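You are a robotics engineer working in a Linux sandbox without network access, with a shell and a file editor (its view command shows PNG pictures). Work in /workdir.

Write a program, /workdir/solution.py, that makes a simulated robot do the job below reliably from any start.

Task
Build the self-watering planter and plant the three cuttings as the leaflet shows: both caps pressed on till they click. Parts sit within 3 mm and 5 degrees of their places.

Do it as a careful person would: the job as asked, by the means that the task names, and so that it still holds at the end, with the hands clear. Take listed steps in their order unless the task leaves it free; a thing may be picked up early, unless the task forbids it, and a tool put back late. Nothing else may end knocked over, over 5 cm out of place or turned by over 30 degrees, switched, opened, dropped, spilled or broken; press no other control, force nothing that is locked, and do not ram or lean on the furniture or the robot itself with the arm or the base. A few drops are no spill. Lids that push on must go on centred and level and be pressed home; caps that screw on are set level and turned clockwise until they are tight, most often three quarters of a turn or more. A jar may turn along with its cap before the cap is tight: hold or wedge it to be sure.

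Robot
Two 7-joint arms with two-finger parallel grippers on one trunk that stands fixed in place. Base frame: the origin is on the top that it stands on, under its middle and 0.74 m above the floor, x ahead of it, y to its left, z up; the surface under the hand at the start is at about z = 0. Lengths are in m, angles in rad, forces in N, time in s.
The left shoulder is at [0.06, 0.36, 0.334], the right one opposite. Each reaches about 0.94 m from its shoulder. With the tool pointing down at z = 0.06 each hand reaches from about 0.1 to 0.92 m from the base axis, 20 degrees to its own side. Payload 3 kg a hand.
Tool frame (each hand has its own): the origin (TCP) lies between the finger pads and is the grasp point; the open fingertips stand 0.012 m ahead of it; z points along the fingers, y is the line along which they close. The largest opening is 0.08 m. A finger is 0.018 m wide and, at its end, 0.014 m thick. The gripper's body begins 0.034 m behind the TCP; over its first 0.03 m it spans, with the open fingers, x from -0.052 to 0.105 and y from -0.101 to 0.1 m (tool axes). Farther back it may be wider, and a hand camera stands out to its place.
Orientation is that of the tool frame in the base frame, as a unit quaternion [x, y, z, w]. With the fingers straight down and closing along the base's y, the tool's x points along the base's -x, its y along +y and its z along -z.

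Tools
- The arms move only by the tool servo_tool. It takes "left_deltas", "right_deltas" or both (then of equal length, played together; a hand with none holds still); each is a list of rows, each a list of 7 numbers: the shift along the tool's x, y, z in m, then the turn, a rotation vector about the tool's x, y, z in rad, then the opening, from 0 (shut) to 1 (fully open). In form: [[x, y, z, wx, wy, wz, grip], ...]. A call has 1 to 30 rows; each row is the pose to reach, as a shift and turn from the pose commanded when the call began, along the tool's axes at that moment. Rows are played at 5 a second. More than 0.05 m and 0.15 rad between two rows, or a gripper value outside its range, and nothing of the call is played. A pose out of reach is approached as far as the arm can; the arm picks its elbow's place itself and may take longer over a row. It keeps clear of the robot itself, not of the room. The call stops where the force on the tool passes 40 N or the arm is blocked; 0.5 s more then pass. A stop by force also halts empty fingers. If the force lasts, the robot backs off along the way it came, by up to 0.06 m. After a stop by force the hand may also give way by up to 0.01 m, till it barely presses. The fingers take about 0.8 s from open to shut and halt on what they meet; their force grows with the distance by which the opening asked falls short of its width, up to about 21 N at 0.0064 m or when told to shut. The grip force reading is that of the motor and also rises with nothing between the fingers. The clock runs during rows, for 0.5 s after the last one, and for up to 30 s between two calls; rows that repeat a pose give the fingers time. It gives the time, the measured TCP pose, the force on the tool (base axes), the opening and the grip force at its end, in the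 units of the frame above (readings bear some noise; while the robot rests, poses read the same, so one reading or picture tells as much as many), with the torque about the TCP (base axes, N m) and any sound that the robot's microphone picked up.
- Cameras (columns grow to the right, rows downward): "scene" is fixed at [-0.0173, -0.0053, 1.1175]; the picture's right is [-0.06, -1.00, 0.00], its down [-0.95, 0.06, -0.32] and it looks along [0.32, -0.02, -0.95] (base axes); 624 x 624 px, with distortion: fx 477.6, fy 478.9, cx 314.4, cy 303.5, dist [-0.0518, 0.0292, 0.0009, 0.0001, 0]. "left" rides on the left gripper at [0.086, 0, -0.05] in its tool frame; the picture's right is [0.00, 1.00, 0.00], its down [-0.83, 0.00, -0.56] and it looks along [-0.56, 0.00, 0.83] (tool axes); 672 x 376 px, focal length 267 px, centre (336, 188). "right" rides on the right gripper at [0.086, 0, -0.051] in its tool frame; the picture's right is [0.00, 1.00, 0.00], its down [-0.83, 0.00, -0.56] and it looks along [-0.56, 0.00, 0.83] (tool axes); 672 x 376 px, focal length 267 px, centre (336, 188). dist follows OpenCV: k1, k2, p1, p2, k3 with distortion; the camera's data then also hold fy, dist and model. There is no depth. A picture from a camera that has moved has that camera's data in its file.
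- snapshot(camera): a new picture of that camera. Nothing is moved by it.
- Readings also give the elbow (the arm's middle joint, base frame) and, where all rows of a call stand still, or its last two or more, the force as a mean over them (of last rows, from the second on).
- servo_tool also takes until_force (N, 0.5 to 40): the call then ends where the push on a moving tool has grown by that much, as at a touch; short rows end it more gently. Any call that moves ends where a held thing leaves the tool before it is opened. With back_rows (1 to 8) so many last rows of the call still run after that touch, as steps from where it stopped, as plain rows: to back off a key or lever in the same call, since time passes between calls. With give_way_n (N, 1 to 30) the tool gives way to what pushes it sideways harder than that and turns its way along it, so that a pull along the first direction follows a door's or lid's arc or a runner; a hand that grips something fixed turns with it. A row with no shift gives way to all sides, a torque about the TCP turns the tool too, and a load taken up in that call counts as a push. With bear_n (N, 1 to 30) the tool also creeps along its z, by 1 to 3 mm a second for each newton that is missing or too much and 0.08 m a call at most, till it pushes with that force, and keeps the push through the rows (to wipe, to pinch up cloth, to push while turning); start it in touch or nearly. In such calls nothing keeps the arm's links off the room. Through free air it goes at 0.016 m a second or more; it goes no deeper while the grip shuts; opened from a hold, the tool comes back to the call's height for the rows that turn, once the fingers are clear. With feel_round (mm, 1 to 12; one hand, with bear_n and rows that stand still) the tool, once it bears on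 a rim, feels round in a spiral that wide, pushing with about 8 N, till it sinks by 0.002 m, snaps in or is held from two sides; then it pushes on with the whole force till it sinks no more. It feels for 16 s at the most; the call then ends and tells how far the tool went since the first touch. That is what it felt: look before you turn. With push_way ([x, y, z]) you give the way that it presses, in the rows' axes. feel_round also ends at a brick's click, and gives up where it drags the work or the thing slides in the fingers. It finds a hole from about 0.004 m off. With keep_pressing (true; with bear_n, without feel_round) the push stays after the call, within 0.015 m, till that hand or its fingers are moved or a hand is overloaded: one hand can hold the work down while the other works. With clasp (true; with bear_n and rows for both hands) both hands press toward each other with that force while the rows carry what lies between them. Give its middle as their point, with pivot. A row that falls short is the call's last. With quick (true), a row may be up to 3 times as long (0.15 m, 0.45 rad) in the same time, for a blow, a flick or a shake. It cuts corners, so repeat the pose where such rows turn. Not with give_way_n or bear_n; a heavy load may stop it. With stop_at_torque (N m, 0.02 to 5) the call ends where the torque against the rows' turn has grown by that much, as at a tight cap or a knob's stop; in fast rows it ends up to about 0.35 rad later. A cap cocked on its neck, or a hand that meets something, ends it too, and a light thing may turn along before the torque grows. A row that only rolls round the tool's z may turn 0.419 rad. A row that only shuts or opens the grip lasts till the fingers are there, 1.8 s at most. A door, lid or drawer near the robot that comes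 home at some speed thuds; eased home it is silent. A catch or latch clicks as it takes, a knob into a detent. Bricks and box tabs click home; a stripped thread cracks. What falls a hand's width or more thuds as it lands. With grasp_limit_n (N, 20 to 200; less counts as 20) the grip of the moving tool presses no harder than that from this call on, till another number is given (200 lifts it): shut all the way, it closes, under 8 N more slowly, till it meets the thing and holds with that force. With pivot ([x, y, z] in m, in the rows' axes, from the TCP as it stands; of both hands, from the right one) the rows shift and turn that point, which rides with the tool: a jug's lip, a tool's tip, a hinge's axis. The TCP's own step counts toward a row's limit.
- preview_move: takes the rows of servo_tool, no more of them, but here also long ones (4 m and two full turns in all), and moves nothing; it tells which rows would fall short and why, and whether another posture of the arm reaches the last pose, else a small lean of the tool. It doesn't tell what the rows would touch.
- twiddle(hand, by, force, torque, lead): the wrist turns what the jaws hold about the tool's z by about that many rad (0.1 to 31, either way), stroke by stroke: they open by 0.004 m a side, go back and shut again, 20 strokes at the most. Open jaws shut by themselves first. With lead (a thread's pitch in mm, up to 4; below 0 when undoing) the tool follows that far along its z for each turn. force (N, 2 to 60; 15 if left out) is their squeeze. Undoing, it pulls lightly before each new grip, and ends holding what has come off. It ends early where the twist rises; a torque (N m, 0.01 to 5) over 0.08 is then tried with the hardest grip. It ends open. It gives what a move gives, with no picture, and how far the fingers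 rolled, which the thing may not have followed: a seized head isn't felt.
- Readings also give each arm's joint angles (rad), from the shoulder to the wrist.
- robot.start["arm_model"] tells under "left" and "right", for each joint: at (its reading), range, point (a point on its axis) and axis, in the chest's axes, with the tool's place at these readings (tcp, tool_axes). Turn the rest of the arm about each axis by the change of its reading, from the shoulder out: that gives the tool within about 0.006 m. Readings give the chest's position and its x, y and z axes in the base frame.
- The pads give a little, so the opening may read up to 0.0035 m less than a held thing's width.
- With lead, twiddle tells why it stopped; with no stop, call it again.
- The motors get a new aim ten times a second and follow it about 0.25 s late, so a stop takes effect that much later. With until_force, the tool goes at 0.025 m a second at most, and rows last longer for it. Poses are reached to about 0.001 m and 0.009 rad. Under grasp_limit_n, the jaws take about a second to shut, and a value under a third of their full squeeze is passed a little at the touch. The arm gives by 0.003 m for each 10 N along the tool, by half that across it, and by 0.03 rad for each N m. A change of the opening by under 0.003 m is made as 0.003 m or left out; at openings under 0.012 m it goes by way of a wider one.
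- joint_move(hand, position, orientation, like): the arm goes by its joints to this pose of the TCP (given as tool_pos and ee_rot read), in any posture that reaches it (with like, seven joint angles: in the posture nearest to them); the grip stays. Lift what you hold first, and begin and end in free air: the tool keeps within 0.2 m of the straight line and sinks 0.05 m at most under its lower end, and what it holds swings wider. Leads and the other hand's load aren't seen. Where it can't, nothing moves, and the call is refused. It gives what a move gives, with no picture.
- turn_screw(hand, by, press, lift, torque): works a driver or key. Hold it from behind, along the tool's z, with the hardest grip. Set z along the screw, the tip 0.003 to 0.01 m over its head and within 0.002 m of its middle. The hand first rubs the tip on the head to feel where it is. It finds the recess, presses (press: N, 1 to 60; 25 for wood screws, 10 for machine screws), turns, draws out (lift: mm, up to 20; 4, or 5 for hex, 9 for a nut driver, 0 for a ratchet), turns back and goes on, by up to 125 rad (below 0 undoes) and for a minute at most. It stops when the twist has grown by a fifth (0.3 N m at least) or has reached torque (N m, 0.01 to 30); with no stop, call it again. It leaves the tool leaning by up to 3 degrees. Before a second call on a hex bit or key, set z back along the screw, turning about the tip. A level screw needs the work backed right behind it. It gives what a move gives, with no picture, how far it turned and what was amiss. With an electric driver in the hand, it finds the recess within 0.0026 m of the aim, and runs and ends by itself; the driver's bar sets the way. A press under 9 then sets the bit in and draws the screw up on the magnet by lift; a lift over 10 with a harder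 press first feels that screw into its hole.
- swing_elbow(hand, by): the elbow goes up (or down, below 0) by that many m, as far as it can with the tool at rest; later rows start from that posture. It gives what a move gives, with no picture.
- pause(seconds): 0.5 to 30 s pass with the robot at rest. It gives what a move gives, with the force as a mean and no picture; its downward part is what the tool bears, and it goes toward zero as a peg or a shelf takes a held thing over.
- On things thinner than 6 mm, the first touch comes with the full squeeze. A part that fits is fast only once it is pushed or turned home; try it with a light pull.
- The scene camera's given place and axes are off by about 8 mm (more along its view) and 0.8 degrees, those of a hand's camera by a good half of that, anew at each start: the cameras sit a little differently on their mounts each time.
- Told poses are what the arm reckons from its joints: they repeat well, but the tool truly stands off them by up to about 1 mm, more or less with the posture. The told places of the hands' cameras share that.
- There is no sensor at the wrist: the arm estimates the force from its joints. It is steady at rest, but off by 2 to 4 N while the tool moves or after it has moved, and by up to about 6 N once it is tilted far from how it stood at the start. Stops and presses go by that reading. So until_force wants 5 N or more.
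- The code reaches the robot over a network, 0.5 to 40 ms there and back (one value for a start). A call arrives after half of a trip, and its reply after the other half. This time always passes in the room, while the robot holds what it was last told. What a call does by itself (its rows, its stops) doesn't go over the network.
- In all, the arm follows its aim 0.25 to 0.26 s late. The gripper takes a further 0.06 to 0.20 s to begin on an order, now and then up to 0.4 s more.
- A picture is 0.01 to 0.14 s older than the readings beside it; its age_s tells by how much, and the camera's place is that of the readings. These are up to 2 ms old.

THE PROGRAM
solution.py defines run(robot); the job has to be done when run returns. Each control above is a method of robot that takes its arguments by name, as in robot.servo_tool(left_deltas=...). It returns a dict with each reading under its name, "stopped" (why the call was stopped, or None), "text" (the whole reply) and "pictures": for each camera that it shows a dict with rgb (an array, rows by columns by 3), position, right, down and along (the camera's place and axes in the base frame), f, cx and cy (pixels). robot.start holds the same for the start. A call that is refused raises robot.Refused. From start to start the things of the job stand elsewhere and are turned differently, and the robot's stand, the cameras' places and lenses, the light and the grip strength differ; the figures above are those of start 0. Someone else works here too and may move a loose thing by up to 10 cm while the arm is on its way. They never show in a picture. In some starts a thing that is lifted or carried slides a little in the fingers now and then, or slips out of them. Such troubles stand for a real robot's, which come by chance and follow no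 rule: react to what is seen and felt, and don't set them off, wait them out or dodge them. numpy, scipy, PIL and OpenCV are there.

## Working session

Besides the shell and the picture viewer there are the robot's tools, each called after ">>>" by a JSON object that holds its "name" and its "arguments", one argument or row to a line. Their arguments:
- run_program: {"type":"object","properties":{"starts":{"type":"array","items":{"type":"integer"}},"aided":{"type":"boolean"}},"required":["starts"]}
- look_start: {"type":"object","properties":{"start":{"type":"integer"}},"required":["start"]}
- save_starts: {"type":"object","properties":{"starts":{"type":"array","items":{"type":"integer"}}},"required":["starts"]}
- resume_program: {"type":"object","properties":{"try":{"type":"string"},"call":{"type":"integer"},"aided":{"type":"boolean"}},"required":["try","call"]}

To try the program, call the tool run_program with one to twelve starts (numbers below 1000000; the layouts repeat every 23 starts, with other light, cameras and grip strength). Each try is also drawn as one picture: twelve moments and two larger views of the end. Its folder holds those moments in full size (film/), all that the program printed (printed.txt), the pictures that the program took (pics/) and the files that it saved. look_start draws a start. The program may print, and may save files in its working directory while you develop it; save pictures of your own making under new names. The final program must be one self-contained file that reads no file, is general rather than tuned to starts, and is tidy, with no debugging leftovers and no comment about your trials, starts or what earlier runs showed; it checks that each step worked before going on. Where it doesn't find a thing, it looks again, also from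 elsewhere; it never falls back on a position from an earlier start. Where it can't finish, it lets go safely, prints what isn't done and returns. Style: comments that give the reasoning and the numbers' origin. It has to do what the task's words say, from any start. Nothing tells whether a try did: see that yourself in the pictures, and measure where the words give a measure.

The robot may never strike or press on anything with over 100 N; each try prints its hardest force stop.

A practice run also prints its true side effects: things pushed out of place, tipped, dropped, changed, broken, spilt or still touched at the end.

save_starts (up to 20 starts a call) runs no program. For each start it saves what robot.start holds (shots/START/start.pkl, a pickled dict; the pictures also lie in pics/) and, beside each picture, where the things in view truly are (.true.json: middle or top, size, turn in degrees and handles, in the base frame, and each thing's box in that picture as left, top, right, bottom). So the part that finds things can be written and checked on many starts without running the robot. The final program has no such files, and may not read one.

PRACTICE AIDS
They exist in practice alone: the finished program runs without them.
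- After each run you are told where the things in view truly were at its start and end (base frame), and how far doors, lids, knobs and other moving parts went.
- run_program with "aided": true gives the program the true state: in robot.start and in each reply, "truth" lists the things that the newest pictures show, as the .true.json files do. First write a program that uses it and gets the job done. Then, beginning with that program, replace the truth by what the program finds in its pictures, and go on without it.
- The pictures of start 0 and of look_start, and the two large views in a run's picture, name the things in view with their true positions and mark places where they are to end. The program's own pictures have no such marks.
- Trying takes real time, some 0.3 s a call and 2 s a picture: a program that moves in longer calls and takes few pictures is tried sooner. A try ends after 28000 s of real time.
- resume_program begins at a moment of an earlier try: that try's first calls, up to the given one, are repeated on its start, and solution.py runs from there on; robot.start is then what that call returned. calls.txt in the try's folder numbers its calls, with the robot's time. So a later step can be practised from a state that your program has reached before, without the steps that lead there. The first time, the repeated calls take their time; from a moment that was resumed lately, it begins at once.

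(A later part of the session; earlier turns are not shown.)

```bash
cd /workdir; cat src/g_crew.py src/h_job.py; cat dev/hooks.py dev/r_aided.py dev/truth.py; cat build
```

```text
# ----------------------------------------------------------------------------- moving and looking

class Crew:
    """The two arms at work: they travel, look, and keep the planner's map up to date."""

    def __init__(self, robot):
        self.robot = robot
        self.arms = [Arm(robot, "left"), Arm(robot, "right")]
        self.planner = Planner(self.arms)
        self.load = {arm: None for arm in self.arms}    # the thing that each hand holds

    def look(self, arm):
        picture = self.robot.snapshot(camera=arm.side)["pictures"][arm.side]
        arm.note_mount(picture)
        other = self.planner.other(arm)
        balls = np.vstack([self.planner.fixed - [0, 0, 0, SELF_MARGIN / 2],
                           np.c_[arm.link_balls(arm.joints)[1][0], Arm.BALLS][:8],
                           np.c_[other.link_balls(other.joints)[1][0], Arm.BALLS]])
        return View(arm, picture, balls, self.load[arm])

    def travel(self, arm, joints, pose=None):
        """Through free air to this posture, in which the tool has this pose."""
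        thing = self.load[arm]
        load = thing and placed(arm.hold, thing.shape.skin[::len(thing.shape.skin) // 250 + 1])
        route = self.planner.route(arm, joints, load)
        if route is None:
            raise Trouble(f"the {arm.side} arm finds no free way")
        poses = list(arm.forward(route)[0])
        poses[-1] = poses[-1] if pose is None else pose
        arm.move(*poses, pace=0.7 if thing else 1.0)
        # The controller picks the elbow's place itself. The plan holds only for the planned one.
        if np.abs(arm.joints - joints).max() > 0.15:
            arm.take_posture(joints)
            arm.move(poses[-1])

    def rest(self, arm):
        if np.abs(arm.joints - self.planner.rest[arm]).max() > 0.2:
            self.travel(arm, self.planner.rest[arm])

    def look_from(self, arm, camera, yaw=0.0, pitch=CAMERA_LEAN):
        """A picture from this camera position; None if the hand cannot get there."""
        pose = tool_pose(camera, yaw, pitch) @ pose_of(-arm.mount[:3, 3])
        joints, reached = arm.posture(pose)
        if not reached[0] or (arm.slack(joints) < LEAST_SLACK).any():
            return None
        if self.planner.gaps(arm, joints, arm.opening, self.planner.room()).min() < 0.02:
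            return None
        self.rest(self.planner.other(arm))
        self.travel(arm, joints[0], pose)
        return self.look(arm)


# ----------------------------------------------------------------------------- the job

class Step:
    """One part's place: on the thing of shape base, at this point (mm) of its frame. From where
    the part first meets its hole or neck it sinks by sink; from above all round it, by depth."""

    def __init__(self, shape, base, at, sink, depth=None):
        self.shape, self.base, self.at = shape, base, np.array(at) * MM
        self.sink, self.depth = sink * MM, (depth or sink) * MM


STEPS = [
    *[Step(WICK, TROUGH, (*place, 8), sink=12, depth=52) for place in POT_PLACES],
    Step(DECK, TROUGH, (0, 0, 53), sink=7),
    Step(FILLER_CAP, DECK, (*FILLER_PLACE, 14), sink=11),
    *[Step(POT, DECK, (*place, -13), sink=25) for place in POT_PLACES],
    Step(TUBE, DECK, (*GAUGE_PLACE, -45), sink=57),
    Step(FLOAT, TUBE, (0, 0, 4), sink=91),
    Step(GAUGE_CAP, TUBE, (0, 0, 87), sink=8, depth=22),
    *[Step(ARCH, DECK, (*place, 12), sink=20) for place in ARCH_PLACES],
    *[Step(CUTTING, DECK, (*place, -9), sink=36) for place in POT_PLACES]]
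CAPS = (FILLER_CAP, GAUGE_CAP)
TOUCH = 6       # N; the force reading strays by up to 4 N while the tool moves


class Builder(Crew):
    """Carries out the steps."""

    def others(self, thing):
        return [other for other in self.planner.things if other is not thing and not other.held]

    def measure(self, thing, views, shift):
        """Fits a thing that rests where it is to the views: it may have slid by about shift, and
        turned accordingly. Returns whether it was found there; if not, it is left as it was."""
        before = thing.pose
        spin = shift / max(thing.shape.extent, 0.02) * bool(thing.shape.turns or tilt_of(before) > 0.2)
        support, count = align(thing, views, self.others(thing), [shift, shift, 0, 0, 0, spin], 1.5 * shift)
        note('  measure', thing.shape.name, support, count, (thing.pose - before)[:3, 3] / MM, 'err', Dev.err(thing))  # DEV
        if support < 0.45 or count < 20:
            thing.pose = before
        return thing.pose is not before

    def measure_hold(self, arm, view):
        """Fits the held thing to the view. Between the flat pads it can only slide along them and
        turn about the line along which they close. Mostly it has not, so that is tried first."""
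        thing = self.load[arm]
        for slide, least in ((0.0005, 0.7), (0.003, 0.55)):
            thing.pose = view.tool @ arm.hold
            spread = [slide, 0.0005, slide, 0.015, 0.01 + 15 * slide, 0.015]
            support, count = align(thing, [view], self.others(thing), spread, 3 * slide, frame=view.tool)
            change = inverse(view.tool) @ thing.pose @ inverse(arm.hold)  # DEV
            note('  hold', slide / MM, support, count, change[:3, 3] / MM, rotation_vector(change[:3, :3]) / DEG, 'err', Dev.err(thing))  # DEV
            if support >= least and count >= 20:
                arm.hold = inverse(view.tool) @ thing.pose
                return True
        thing.pose = view.tool @ arm.hold
        return False

    def lower(self, arm, by, stride, force=TOUCH):
        """Straight down, by stride a row, till the tool is pushed with force. True if it was."""
        count = int(np.ceil(by / stride))
        poses = [moved(arm.aim, -by * k / count * UP) for k in range(1, count + 1)]
        for first in range(0, count, ROWS_PER_CALL):
            if arm.play(poses[first:first + ROWS_PER_CALL], until_force=force):
                return True
        return False

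    def pick(self, plan):
        arm, thing, way = plan.arm, plan.thing, plan.pick
        self.rest(self.planner.other(arm))
        arm.set_opening(way.opening)
        self.travel(arm, way.gate_joints, way.gate)
        hold = inverse(way.goal) @ thing.pose
        Dev.tag = 'pick ' + thing.shape.name  # DEV
        self.measure(thing, [self.look(arm)], 0.003)
        arm.move(moved(thing.pose @ inverse(hold), PICK_LIFT * UP))
        if not self.measure(thing, [self.look(arm)], 0.002):
            raise Trouble(f"the {thing.shape.name} is not where it was")
        goal = thing.pose @ inverse(hold)
        arm.move(moved(goal, PICK_LIFT * UP))
        if self.lower(arm, PICK_LIFT, 0.004, force=8):
            raise Trouble(f"the fingers met something on their way to the {thing.shape.name}")
        arm.set_opening(0)
        note('  width', arm.width / MM)  # DEV
        if not -0.005 < arm.width - plan.grip.width < 0.003:
            raise Trouble(f"the fingers did not close on the {thing.shape.name}")
        # Closing has drawn the grip's point into the middle between the pads.
        hold = inverse(arm.pose) @ thing.pose
        arm.hold = moved(hold, [0, -placed(hold, plan.grip.point)[1], 0])
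        thing.held, self.load[arm] = True, thing
        arm.move(moved(arm.aim, PICK_LIFT * UP), pace=0.2)
        Dev.tag = 'lifted ' + thing.shape.name  # DEV
        self.measure_hold(arm, self.look(arm))
        arm.move(way.gate, pace=0.5)

    def put(self, plan, step=None):
        arm, thing, way = plan.arm, plan.thing, plan.put
        base = step and self.planner.all(step.base)[0]
        sink = step.sink if step else 0
        self.travel(arm, way.gate_joints, way.gate)
        arm.move(way.above, pace=0.5)
        planned = way.goal @ arm.hold

        def goal():
            seat = base.pose @ pose_of(step.at) if step else plan.place.pose
            if thing.shape.turns:
                seat = min((seat @ turn(z=yaw) for yaw in plan.place.yaws),
                           key=lambda pose: np.abs(pose - planned).sum())
                return seat @ inverse(arm.hold)
            # A round thing is only set upright, by the least turn.
            now = way.goal @ arm.hold
            return pose_of(seat[:3, 3]) @ turn(*np.cross(now[:3, 2], UP)) @ pose_of(rotation=now[:3, :3]) @ inverse(arm.hold)

        Dev.tag = 'hover ' + thing.shape.name  # DEV
        for height in (sink + 0.008, sink + 0.003):
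            view = self.look(arm)
            self.measure_hold(arm, view)
            if base:
                self.measure(base, [view], 0.001)
            aim = goal()
            arm.move(moved(aim, arm.pose[2, 3] * UP - aim[2, 3] * UP), moved(aim, height * UP), pace=0.15)
        self.look(arm)  # DEV
        touched = self.lower(arm, 0.006, 0.001) or self.lower(arm, sink + 0.002, 0.0015)
        note('  fed', touched, (arm.pose - aim)[:3, 3] / MM, arm.force)  # DEV
        if sink and arm.pose[2, 3] - aim[2, 3] > sink - 0.003:
            arm.play([arm.aim] * 3, bear_n=8, feel_round=3, push_way=(-arm.aim[2, :3]).tolist())
            note('  felt', (arm.pose - aim)[:3, 3] / MM, arm.force)  # DEV
        if thing.shape in CAPS:
            Dev.tag = 'precap'; self.look(arm)  # DEV
            for force in (10, 20, 28):
                arm.play([arm.aim] * 12, bear_n=force, push_way=(-arm.aim[2, :3]).tolist())
                note('  pressed', force, (arm.pose - aim)[:3, 3] / MM, arm.force, arm.reply['text'][-200:])  # DEV
                if 'click' in arm.reply['text']: break
        Dev.tag = 'seated ' + thing.shape.name  # DEV
        self.measure_hold(arm, self.look(arm))
        arm.set_opening(way.opening)
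        thing.held, self.load[arm] = False, None
        thing.pose = aim @ arm.hold
        arm.move(moved(arm.aim, (way.above[2, 3] - arm.aim[2, 3]) * UP), pace=0.3)
        Dev.tag = 'left ' + thing.shape.name  # DEV
        self.measure(thing, [self.look(arm)], 0.001)
        note('  TRUE', Dev.rec(thing))  # DEV
        arm.move(way.gate)

    def fit(self, step):
        planner = self.planner
        while True:
            place = Place(planner.all(step.base)[0].pose @ pose_of(step.at), step.depth, step.shape.turns)
            loose = [thing for thing in planner.all(step.shape) if not thing.fitted]
            plan = (cheapest(planner.transfer(thing, place, 3.5) for thing in loose)
                    or cheapest(planner.first_move(thing, place) for thing in loose))
            if not plan:
                raise Trouble(f"no grip for the {step.shape.name}")
            note('PLAN', step.shape.name, plan.arm.side, plan.thing.middle / MM, Dev.pit(plan.pick), Dev.pit(plan.put), plan.cost, plan.place is place)  # DEV
            self.pick(plan)
            self.put(plan, step if plan.place is place else None)
            if plan.place is place:
                plan.thing.fitted = True
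                return


# ---- dev hooks
import pickle, time, traceback
np.set_printoptions(suppress=True, precision=1, linewidth=170)
class Dev:
    truth = []; views = []; lines = []; robot = None; tag = ''; last = None; t = 0
def note(*a):
    Dev.lines.append(f'[{Dev.t:.0f}s #{Dev.robot.n}] ' + ' '.join(f'{x:.2f}' if isinstance(x, float) else str(x) for x in a))
def absorb(reply):
    for t in reply.get('truth') or []:
        if t['name'] in NAMES:
            n = thing_of(t); n.rec = t
            Dev.truth = [o for o in Dev.truth if not (o.shape is n.shape and np.linalg.norm(o.middle - n.middle) < .012)] + [n]
class Spy:
    def __init__(s, r): s.r = r; s.start = r.start; s.Refused = r.Refused; s.n = 0; Dev.robot = s; absorb(r.start)
    def __getattr__(s, name):
        def call(**k):
            s.n += 1
            try: o = getattr(s.r, name)(**k)
            except s.r.Refused as e:
                note('REFUSED', name, str(e)[:160]); raise
            Dev.t = o.get('time_s', Dev.t)
            if name == 'snapshot': Dev.last = o; absorb(o)
            if o.get('stopped') and 'until_force' not in k: note('STOP', name, o['stopped'][:140])
            if name != 'preview_move' and 'out of reach' in o['text']: note('SHORT', o['text'][o['text'].index('out of reach') - 60:][:200].replace('\n', ' '))
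            if o.get('sound'): note('SOUND', o['sound'])
            return o
        return call
_view_init = View.__init__
def _spy_view(self, arm, picture, balls, held=None):
    _view_init(self, arm, picture, balls, held)
    self.n = Dev.robot.n; self.truth = Dev.last.get('truth')
    Dev.views.append(dict(n=self.n, side=arm.side, pic={k: v for k, v in picture.items() if k != 'rgb'}, pose=arm.pose.copy(), width=arm.width, balls=balls.astype(np.float32), truth=self.truth, tag=Dev.tag,
                          held=held and held.shape.name, hold=arm.hold.copy(), mount=arm.mount.copy(), err=arm.camera_error.copy(), things=[(t.shape.name, t.pose.copy(), t.fitted, t.held) for t in getattr(Dev, 'things', lambda: [])()]))
View.__init__ = _spy_view
def dump():
    pickle.dump(dict(views=Dev.views, truth=[t.rec for t in Dev.truth]), open('dev.pkl', 'wb'))
    open('log.txt', 'w').write('\n'.join(Dev.lines) + '\n')
def _near(thing):
    c = [thing_of(t) for t in (Dev.last.get('truth') or []) if NAMES.get(t['name']) is thing.shape]; r = [t for t in (Dev.last.get('truth') or []) if NAMES.get(t['name']) is thing.shape]
    if not c: return None, None
    k = int(np.argmin([np.linalg.norm(t.middle - thing.middle) for t in c])); return c[k], r[k]
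def _err(thing):
    t, r = _near(thing)
    return None if t is None else f"{(thing.middle - t.middle) / MM} tilt {tilt_of(thing.pose) / DEG:.1f}/{r['tilt']}" + (f" yaw {yaw_of(thing.pose) / DEG:.1f}/{r['yaw']}" if thing.shape.turns else '')
def _rec(thing):
    t, r = _near(thing)
    return r and (r['centre'], r['foot_top_z'], r['tilt'], r['yaw'])
Dev.err = _err; Dev.rec = _rec
Dev.pit = lambda w: f"p{np.degrees(np.arctan2(np.hypot(*w.goal[:2, 2]) * np.sign(w.goal[2, 0]), -w.goal[2, 2])):.0f}y{np.degrees(np.arctan2(-w.goal[0, 1], w.goal[1, 1])):.0f}"
def run(robot):
    c = Builder(Spy(robot)); P = c.planner; Dev.things = lambda: P.things
    try:
        for a in c.arms: a.move(moved(a.aim, [0, 0, max(0.01, .4 - a.aim[2, 3])]))
        A = [t for t in Dev.truth if t.shape is ARCH]; yt = round((np.mean([t.middle[1] for t in A]) + .345) / .1) * .1
        P.table = np.array([[-.1, yt - .645], [.727, yt + .665]]); P.fence = P.table + [[-.35, -.15], [.025, .15]]
        tc = np.array([.295, yt, 0]); V = {}
        for a in c.arms:
            sg = np.sign(a.base[1]); Dev.tag = 'survey'
            for x, y in [(.47, .38), (.33, .12), (.33, .38)]: c.look_from(a, [x, sg * y, .45], 0, (20 if x > .4 else 34) * DEG)
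            Dev.tag = 'calib'
            V[a] = [c.look_from(a, tc + d, yaw * DEG, pitch * DEG) for d, yaw, pitch in [([0, 0, .32], 0, 34), ([-.1, -.05 * sg, .3], 0, 8), ([.0, -.13 * sg, .3], 50 * sg, 15), ([.0, .13 * sg, .3], -50 * sg, 15), ([.09, 0, .33], 0, 50)]]
        P.things = [Thing(t.shape, t.pose) for t in Dev.truth]
        if not P.all(BOARD):
            A = P.all(ARCH); p = A[0].pose.copy(); p[:3, 3] = (A[0].pose[:3, 3] + A[1].pose[:3, 3]) / 2 * [1, 1, 0]; P.things.append(Thing(BOARD, p @ pose_of([0, -.085, 0])))
        if not P.all(TROUGH): P.things.append(Thing(TROUGH, pose_of(tc) @ turn(z=-90 * DEG)))
        if not P.all(LEAFLET): P.things.append(Thing(LEAFLET, pose_of([.665, yt - .03, 0]) @ turn(z=-90 * DEG)))
        P.table[1, 0] = .777; P.fence[1, 0] = .8
        tr = P.all(TROUGH)[0]
        for a in c.arms:
            for reach in (.008, .003): r = align(tr, list(filter(None, V[a])), c.others(tr), [.003, .003, 0, 0, 0, .02], reach, calibrate=a)
            note('calib', a.side, r, a.camera_error[:3, 3] / MM, tr.pose[:3, 3] / MM)
        for step in STEPS: c.fit(step)
        for a in c.arms: c.rest(a)
    except Exception: note(traceback.format_exc())
    dump(); print(Dev.lines[-1][-600:])
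# truth records -> Things (needs the solution's names in its globals)
NAMES={'planter deck':DECK,'wick':WICK,'inner pot':POT,'pothos cutting':CUTTING,'gauge tube':TUBE,'gauge float':FLOAT,'cane arch':ARCH,'filler cap':FILLER_CAP,'gauge cap':GAUGE_CAP,'leaflet':LEAFLET,'planter trough':TROUGH,'parts board':BOARD}
def thing_of(t):
    sh=NAMES[t['name']];c=np.array(t['centre'],float)
    if sh in(LEAFLET,BOARD,TROUGH): return Thing(sh,pose_of([c[0],c[1],0])@turn(z=t['yaw']*DEG))
    if sh is WICK and t['tilt']>80: t=dict(t,yaw=t['yaw']+90)
    return Thing(sh,pose_of(c)@turn(z=t['yaw']*DEG)@turn(y=t['tilt']*DEG)@pose_of(-sh.middle))
#!/bin/bash
# ./build            final solution.py
# ./build dev/x.py   sources + dev hooks + that runner
cd /workdir
if [ -z "$1" ]; then cat src/*.py | sed '/# DEV$/d' > solution.py; else cat src/*.py dev/truth.py dev/hooks.py "$@" > solution.py; fi
python3 -c "import ast;ast.parse(open('solution.py').read())" && wc -l solution.py
```

View /workdir/start0/pics/000_scene.png

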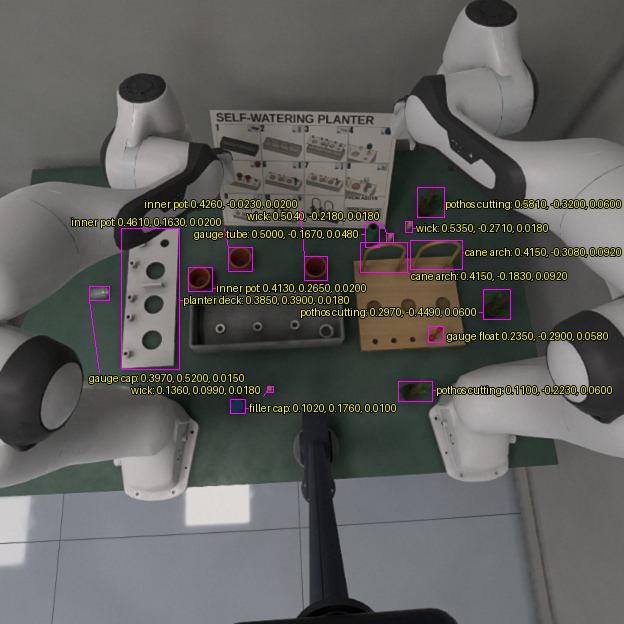

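```bash
cd /workdir; cat dev/offjob.py dev/offline.py dev/t_find.py dev/show.py dev/rv.py dev/oldviews.py; cat /tmp/s1.txt /tmp/s2.txt; ls runs
```

```text
from offline import *
def do(P,m,tag,t1):
    a=m.arm;o=P.other(a);r0=P.route(o,m.aside) if np.abs(o.joints-m.aside).max()>.01 else 1;o.joints=m.aside;a.width=m.grip.openings[0]
    t2=time.time();r1=P.route(a,m.pick.gate_joints);a.joints=m.pick.gate_joints;m.thing.held=True;a.width=m.grip.width;k=m.thing.shape.skin
    r2=P.route(a,m.put.gate_joints,[placed(m.hold,k[::len(k)//150+1])]);a.joints=m.put.gate_joints;m.thing.held=False
    m.thing.pose=m.put.goal@m.hold
    return f"{m.thing.shape.name.split()[-1][:3]}{tag}:{desc(m)}"+''.join(f' !R{i}' for i,r in enumerate((r0,r1,r2)) if r is None)+(f'({t2-t1:.0f}+{time.time()-t2:.0f}s)' if time.time()-t1>8 else '')
for s in map(int,sys.argv[1:]):
    P=world(s);out=[];t0=time.time()
    G={TROUGH:P.all(TROUGH)[0].pose};ghosts=[]
    for st in STEPS: G[st.shape]=G[st.base]@pose_of(st.at);ghosts.append(Thing(st.shape,G[st.shape]))
    for st in STEPS:
        sh=st.shape;place=Place(P.all(st.base)[0].pose@pose_of(st.at),st.depth+HOVER,sh.turns)
        if sh is DECK:
            for t in list(P.things):
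                ks=[k for k,x in enumerate(STEPS) if x.shape is t.shape]
                if ks and not t.fitted and t.shape.stands and t.shape is not DECK and (np.abs(placed(inverse(G[TROUGH]),t.middle)[:2])<[.33,.21]).all():
                    k=ks[0];t1=time.time();m=P.early_move(t,Place(ghosts[k].pose,STEPS[k].depth+HOVER,t.shape.turns),ghosts[:ks[-1]],[o for o in P.things if o.shape in [x.shape for x in STEPS[:k]]])
                    if m: out.append(do(P,m,'^',t1))
        for n in range(6):
            c=[t for t in P.all(sh) if not t.fitted];t1=time.time();m=P.next_move(c,place)
            if not m: out.append(f'\n  !!NO {sh.name} {(c[0].middle*1e3).round()} {time.time()-t1:.0f}s\n');c[0].pose=place.pose;c[0].fitted=True;break
            out.append(do(P,m,'' if m.place is place else '*',t1))
            if m.place is place: m.thing.fitted=True;break
    print(s,f'{time.time()-t0:.0f}s',' '.join(out).replace('g0=','='),flush=True)
from layouts import *
class FR: pass
def world(s):
    T=[thing_of(t) for t in recs(s)]
    has=lambda sh:[t for t in T if t.shape is sh]
    A=has(ARCH)
    if not has(BOARD):
        p=A[0].pose.copy();p[:3,3]=(A[0].pose[:3,3]+A[1].pose[:3,3])/2*[1,1,0];T.append(Thing(BOARD,p@pose_of([0,-.085,0])))
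    yt=round((has(BOARD)[0].pose[1,3]+.345)/.1)*.1
    if not has(TROUGH): T.append(Thing(TROUGH,pose_of([.245 if s==9 else .295,yt,0])@turn(z=-90*DEG)))
    if not has(LEAFLET): T.append(Thing(LEAFLET,pose_of([.665,yt-.03,0])@turn(z=-90*DEG)))
    r=FR();r.start=pickle.load(open(f'/workdir/shots/{s}/start.pkl','rb'))
    arms=[Arm(r,'left'),Arm(r,'right')];P=Planner(arms);P.things=T
    P.table=np.array([[-.1,yt-.645],[.727 if s==9 else .777,yt+.665]]);P.fence=P.table+[[-.35,-.15],[.025,.15]]
    for a in arms:a.joints=P.rest(a)
    return P
def pit(w): return round(np.degrees(np.arccos(-w.goal[2,2]))*np.sign(w.goal[2,0]+1e-9))
def desc(m): return m and f"{m.arm.side[0]}{pit(m.pick)}/{pit(m.put)}g{m.thing.shape.grips.index(m.grip)}={m.cost:.1f}"
if __name__=='__main__':
  for a in sys.argv[1:]:
    s,x,y=map(int,a.split(','));P=world(s);t=min(P.things,key=lambda t:np.linalg.norm(t.middle[:2]-np.array([x,y])*MM));out=[]
    for k in range(3): t0=time.time();m=P.transfer(t);out+=[desc(m),f'{time.time()-t0:.1f}s']
    print(a,t.shape.name,*out,flush=True)
from offline import *
def rep(t,P,log):
    log=sorted(log,reverse=True);L=' '.join('%.2f/%.2f@%d,%d,%d/%d'%l for l in log[:2])
    if t is None: return f'NONE {L}'
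    u=min(P.all(t.shape),key=lambda u:np.linalg.norm(u.middle-t.middle));d=(t.middle-u.middle)/MM;ax=np.arccos(np.clip(t.pose[:3,2]@u.pose[:3,2],-1,1))/DEG
    if t.shape is WICK: ax=min(ax,180-ax)
    y=wrapped((yaw_of(t.pose)-yaw_of(u.pose))*t.shape.turns)/max(t.shape.turns,1)/DEG if t.shape.turns else wrapped(yaw_of(t.pose)-yaw_of(u.pose))/DEG*(not t.shape.grips)
    bad=np.abs(d).max()>(4 if t.shape not in(LEAFLET,GAUGE_CAP) else 12) or (ax>5 and t.shape is not GAUGE_CAP) or abs(y)>3 or log[0][0]<1.2
    ST.setdefault(t.shape.name,[]).append([*d,ax,y,*log[0][:2]])
    return f"{t.shape.name}{(u.middle/MM).round()} d{d.round(1)} ax{ax:.0f} y{y:.1f} {L}" if bad else None
ST={}
for s in map(int,sys.argv[1:]):
    V,A,_=run_views(RUN[s]);P=world(s);T=P.things;t0=time.time();rnd=np.random.default_rng(0);out=[]
    S=[v for v in V if v.tag=='survey']
    for a in A.values(): set_gains(a,[v for v in S if v.arm is a])
    tb=table_edges(S);tb[0,0]=-.03;known=[]
    p,m=next(search(TROUGH,Evidence(S,'grey',[],tb,tb,.07),rnd));tr=Thing(TROUGH,p);r=calibrate(tr,[v for v in V if v.tag=='calib'])
    known=[tr];out.append(rep(tr,P,[(r+.4,m,0,0,0,0)]))
    for sh in(BOARD,DECK,LEAFLET,ARCH,ARCH,POT,POT,POT,TUBE,FLOAT,FILLER_CAP,CUTTING,CUTTING,CUTTING,WICK,WICK,WICK,GAUGE_CAP):
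        t=find(sh,V,known,tb,tb,rnd);r=rep(t,P,find.log);out.append(r and (sh.name+' '+r if t is None else r))
        if t: known.append(t)
    if os.environ.get('GHOST'): out.append('ghosts '+' '.join('%.2f/%.2f@%d,%d,%d/%d'%max(find.log) if [find(sh,V,known,tb,tb,rnd)] and find.log else '-' for sh in(FILLER_CAP,CUTTING,WICK,GAUGE_CAP)))
    print(s,f'{time.time()-t0:.0f}s','\n   '.join(filter(None,out)),flush=True)
pickle.dump(ST,open(f'/tmp/st{sys.argv[1]}.pkl','wb'))
# ./py dev/show.py run start tagsubstr|#n,n [scale] [x0,y0,x1,y1] : views with the model edges of the map as it was at the NEXT view
from rv import *
r=(int(sys.argv[1]),int(sys.argv[2]));key=sys.argv[3];sc=int(sys.argv[4]) if len(sys.argv)>4 else 2
box=tuple(map(int,sys.argv[5].split(','))) if len(sys.argv)>5 and sys.argv[5]!='-' else None
cols=int(sys.argv[6]) if len(sys.argv)>6 else 3
V,A,T=run_views(r,err=True);ims=[]
for k,v in enumerate(V):
    if (key[0]=='#' and str(v.n) in key[1:].split(',')) or (key[0]!='#' and key in v.tag):
        v.arm.camera_error=v.e['err']
        th=[t for t in v.things if not t.held]
        if v.held:
            nx=V[k+1].e if k+1<len(V) and V[k+1].e['held'] else v.e
            th.append(Thing(v.held.shape,v.tool@nx['hold']))
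        im=draw(v,[] if os.environ.get('RAW') else [t for t in th if t.shape not in(LEAFLET,)],sc,box);cv2.putText(im,f'{v.n} {v.tag}',(3,14),0,.5,(0,255,255));ims.append(im)
mont(ims,cols)
# load the views of a run
from load import *
from mont import *
from oldviews import draw,ortho
exec(open('/workdir/dev/truth.py').read())
SH={s.name:s for s in NAMES.values()}
class FA:
    def __init__(s,side): s.side=side;s.gains=np.ones(3,np.float32);s.camera_error=np.eye(4);s.width=.08;s.pose=np.eye(4);s.hold=np.eye(4);s.mount=pose_of([.0863,.0003,-.0506],np.array([[0,1,0],[-.8261,0,-.5635],[-.5635,0,.8261]]).T)
def rundir(r): return glob.glob(f"/workdir/runs/{int(r):03d}_*" if isinstance(r,int) else f"/workdir/runs/{r[0]:03d}_start{r[1]}")[0]
def run_views(r,tags=None,err=False):
    D=rundir(r);d=pickle.load(open(D+'/dev.pkl','rb'));A={s:FA(s) for s in('left','right')};V=[]
    F=sorted((f for f in glob.glob(D+'/pics/*.png') if not os.path.basename(f).startswith('000') and 'scene' not in f),key=lambda f:int(os.path.basename(f).split('_')[0]))[-len(d['views']):]
    for e,f in zip(d['views'],F):
        if tags and not any(t in e['tag'] for t in tags): continue
        a=A[e['side']];a.width=e['width'];a.hold=e['hold'];a.mount=e.get('mount',a.mount)
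        if err: a.camera_error=e['err']
        pic=dict(e['pic'],rgb=cv2.imread(f)[...,::-1].copy())
        v=View(a,pic,e['balls'],e['held'] and Thing(SH[e['held']],np.eye(4)));v.e=e;v.tag=e['tag'];v.n=e['n'];V.append(v)
        v.things=[]
        for n,p,f,h in e['things']: t=Thing(SH[n],p);t.fitted=f;t.held=h;v.things.append(t)
    return V,A,[thing_of(t) for t in d['truth']]
from load import *
from mont import *
class FakeArm:
    def __init__(s): s.camera_error=np.eye(4);s.width=.08;s.pose=np.eye(4);s.hold=np.eye(4);s.mount=pose_of([.0863,.0003,-.0506],np.array([[0,1,0],[-.8261,0,-.5635],[-.5635,0,.8261]]).T)
def old(fn,arm):
    d=pickle.load(open(fn,'rb'));arm.pose=pose_of(d['p'],d['R']) if 'p' in d else d['pose'];v=View(arm,d['pic'],np.array([[0,0,-5,.01]]));v.truth=d.get('truth');return v
def draw(v,things,sc=3,box=None,others=(),g=.8):
    im=cv2.resize(np.clip(255*(v.rgb[...,::-1]/255.)**g,0,255).astype(np.uint8),None,fx=sc,fy=sc,interpolation=cv2.INTER_CUBIC);U=[]
    for t in things:
        P,N,B=v.edges_of(t,list(others))
        for u,n in zip((v.pixels(P)+.5)*sc-.5,N):
            cv2.circle(im,tuple(int(round(a)) for a in u),0 if sc<5 else 1,(0,0,255),-1);U.append(u)
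    if box=='auto' and U:
        U=np.array(U);a=(U.min(0)-12*sc).clip(0).astype(int);b=(U.max(0)+12*sc).astype(int);return im[a[1]:b[1],a[0]:b[0]]
    return im if box in(None,'auto') else im[box[1]*sc:box[3]*sc,box[0]*sc:box[2]*sc]
def ortho(v,pose,z,xs,ys,res=.0004):
    X,Y=np.meshgrid(np.arange(xs[0],xs[1],res),np.arange(ys[1],ys[0],-res));P=placed(pose,np.dstack([X,Y,0*X+z]))
    return v.sample(v.rgb,v.pixels(P))[...,::-1].copy()
002_start1
004_start0
005_start0
006_start2
007_start8
008_start8
009_start1
010_start1
011_start0
011_start10
011_start11
011_start12
011_start2
011_start3
011_start4
011_start5
011_start6
011_start7
011_start8
011_start9
012_start13
012_start14
012_start15
012_start16
012_start17
012_start18
012_start19
012_start20
012_start21
012_start22
012_start9
013_start2
014_start11
```

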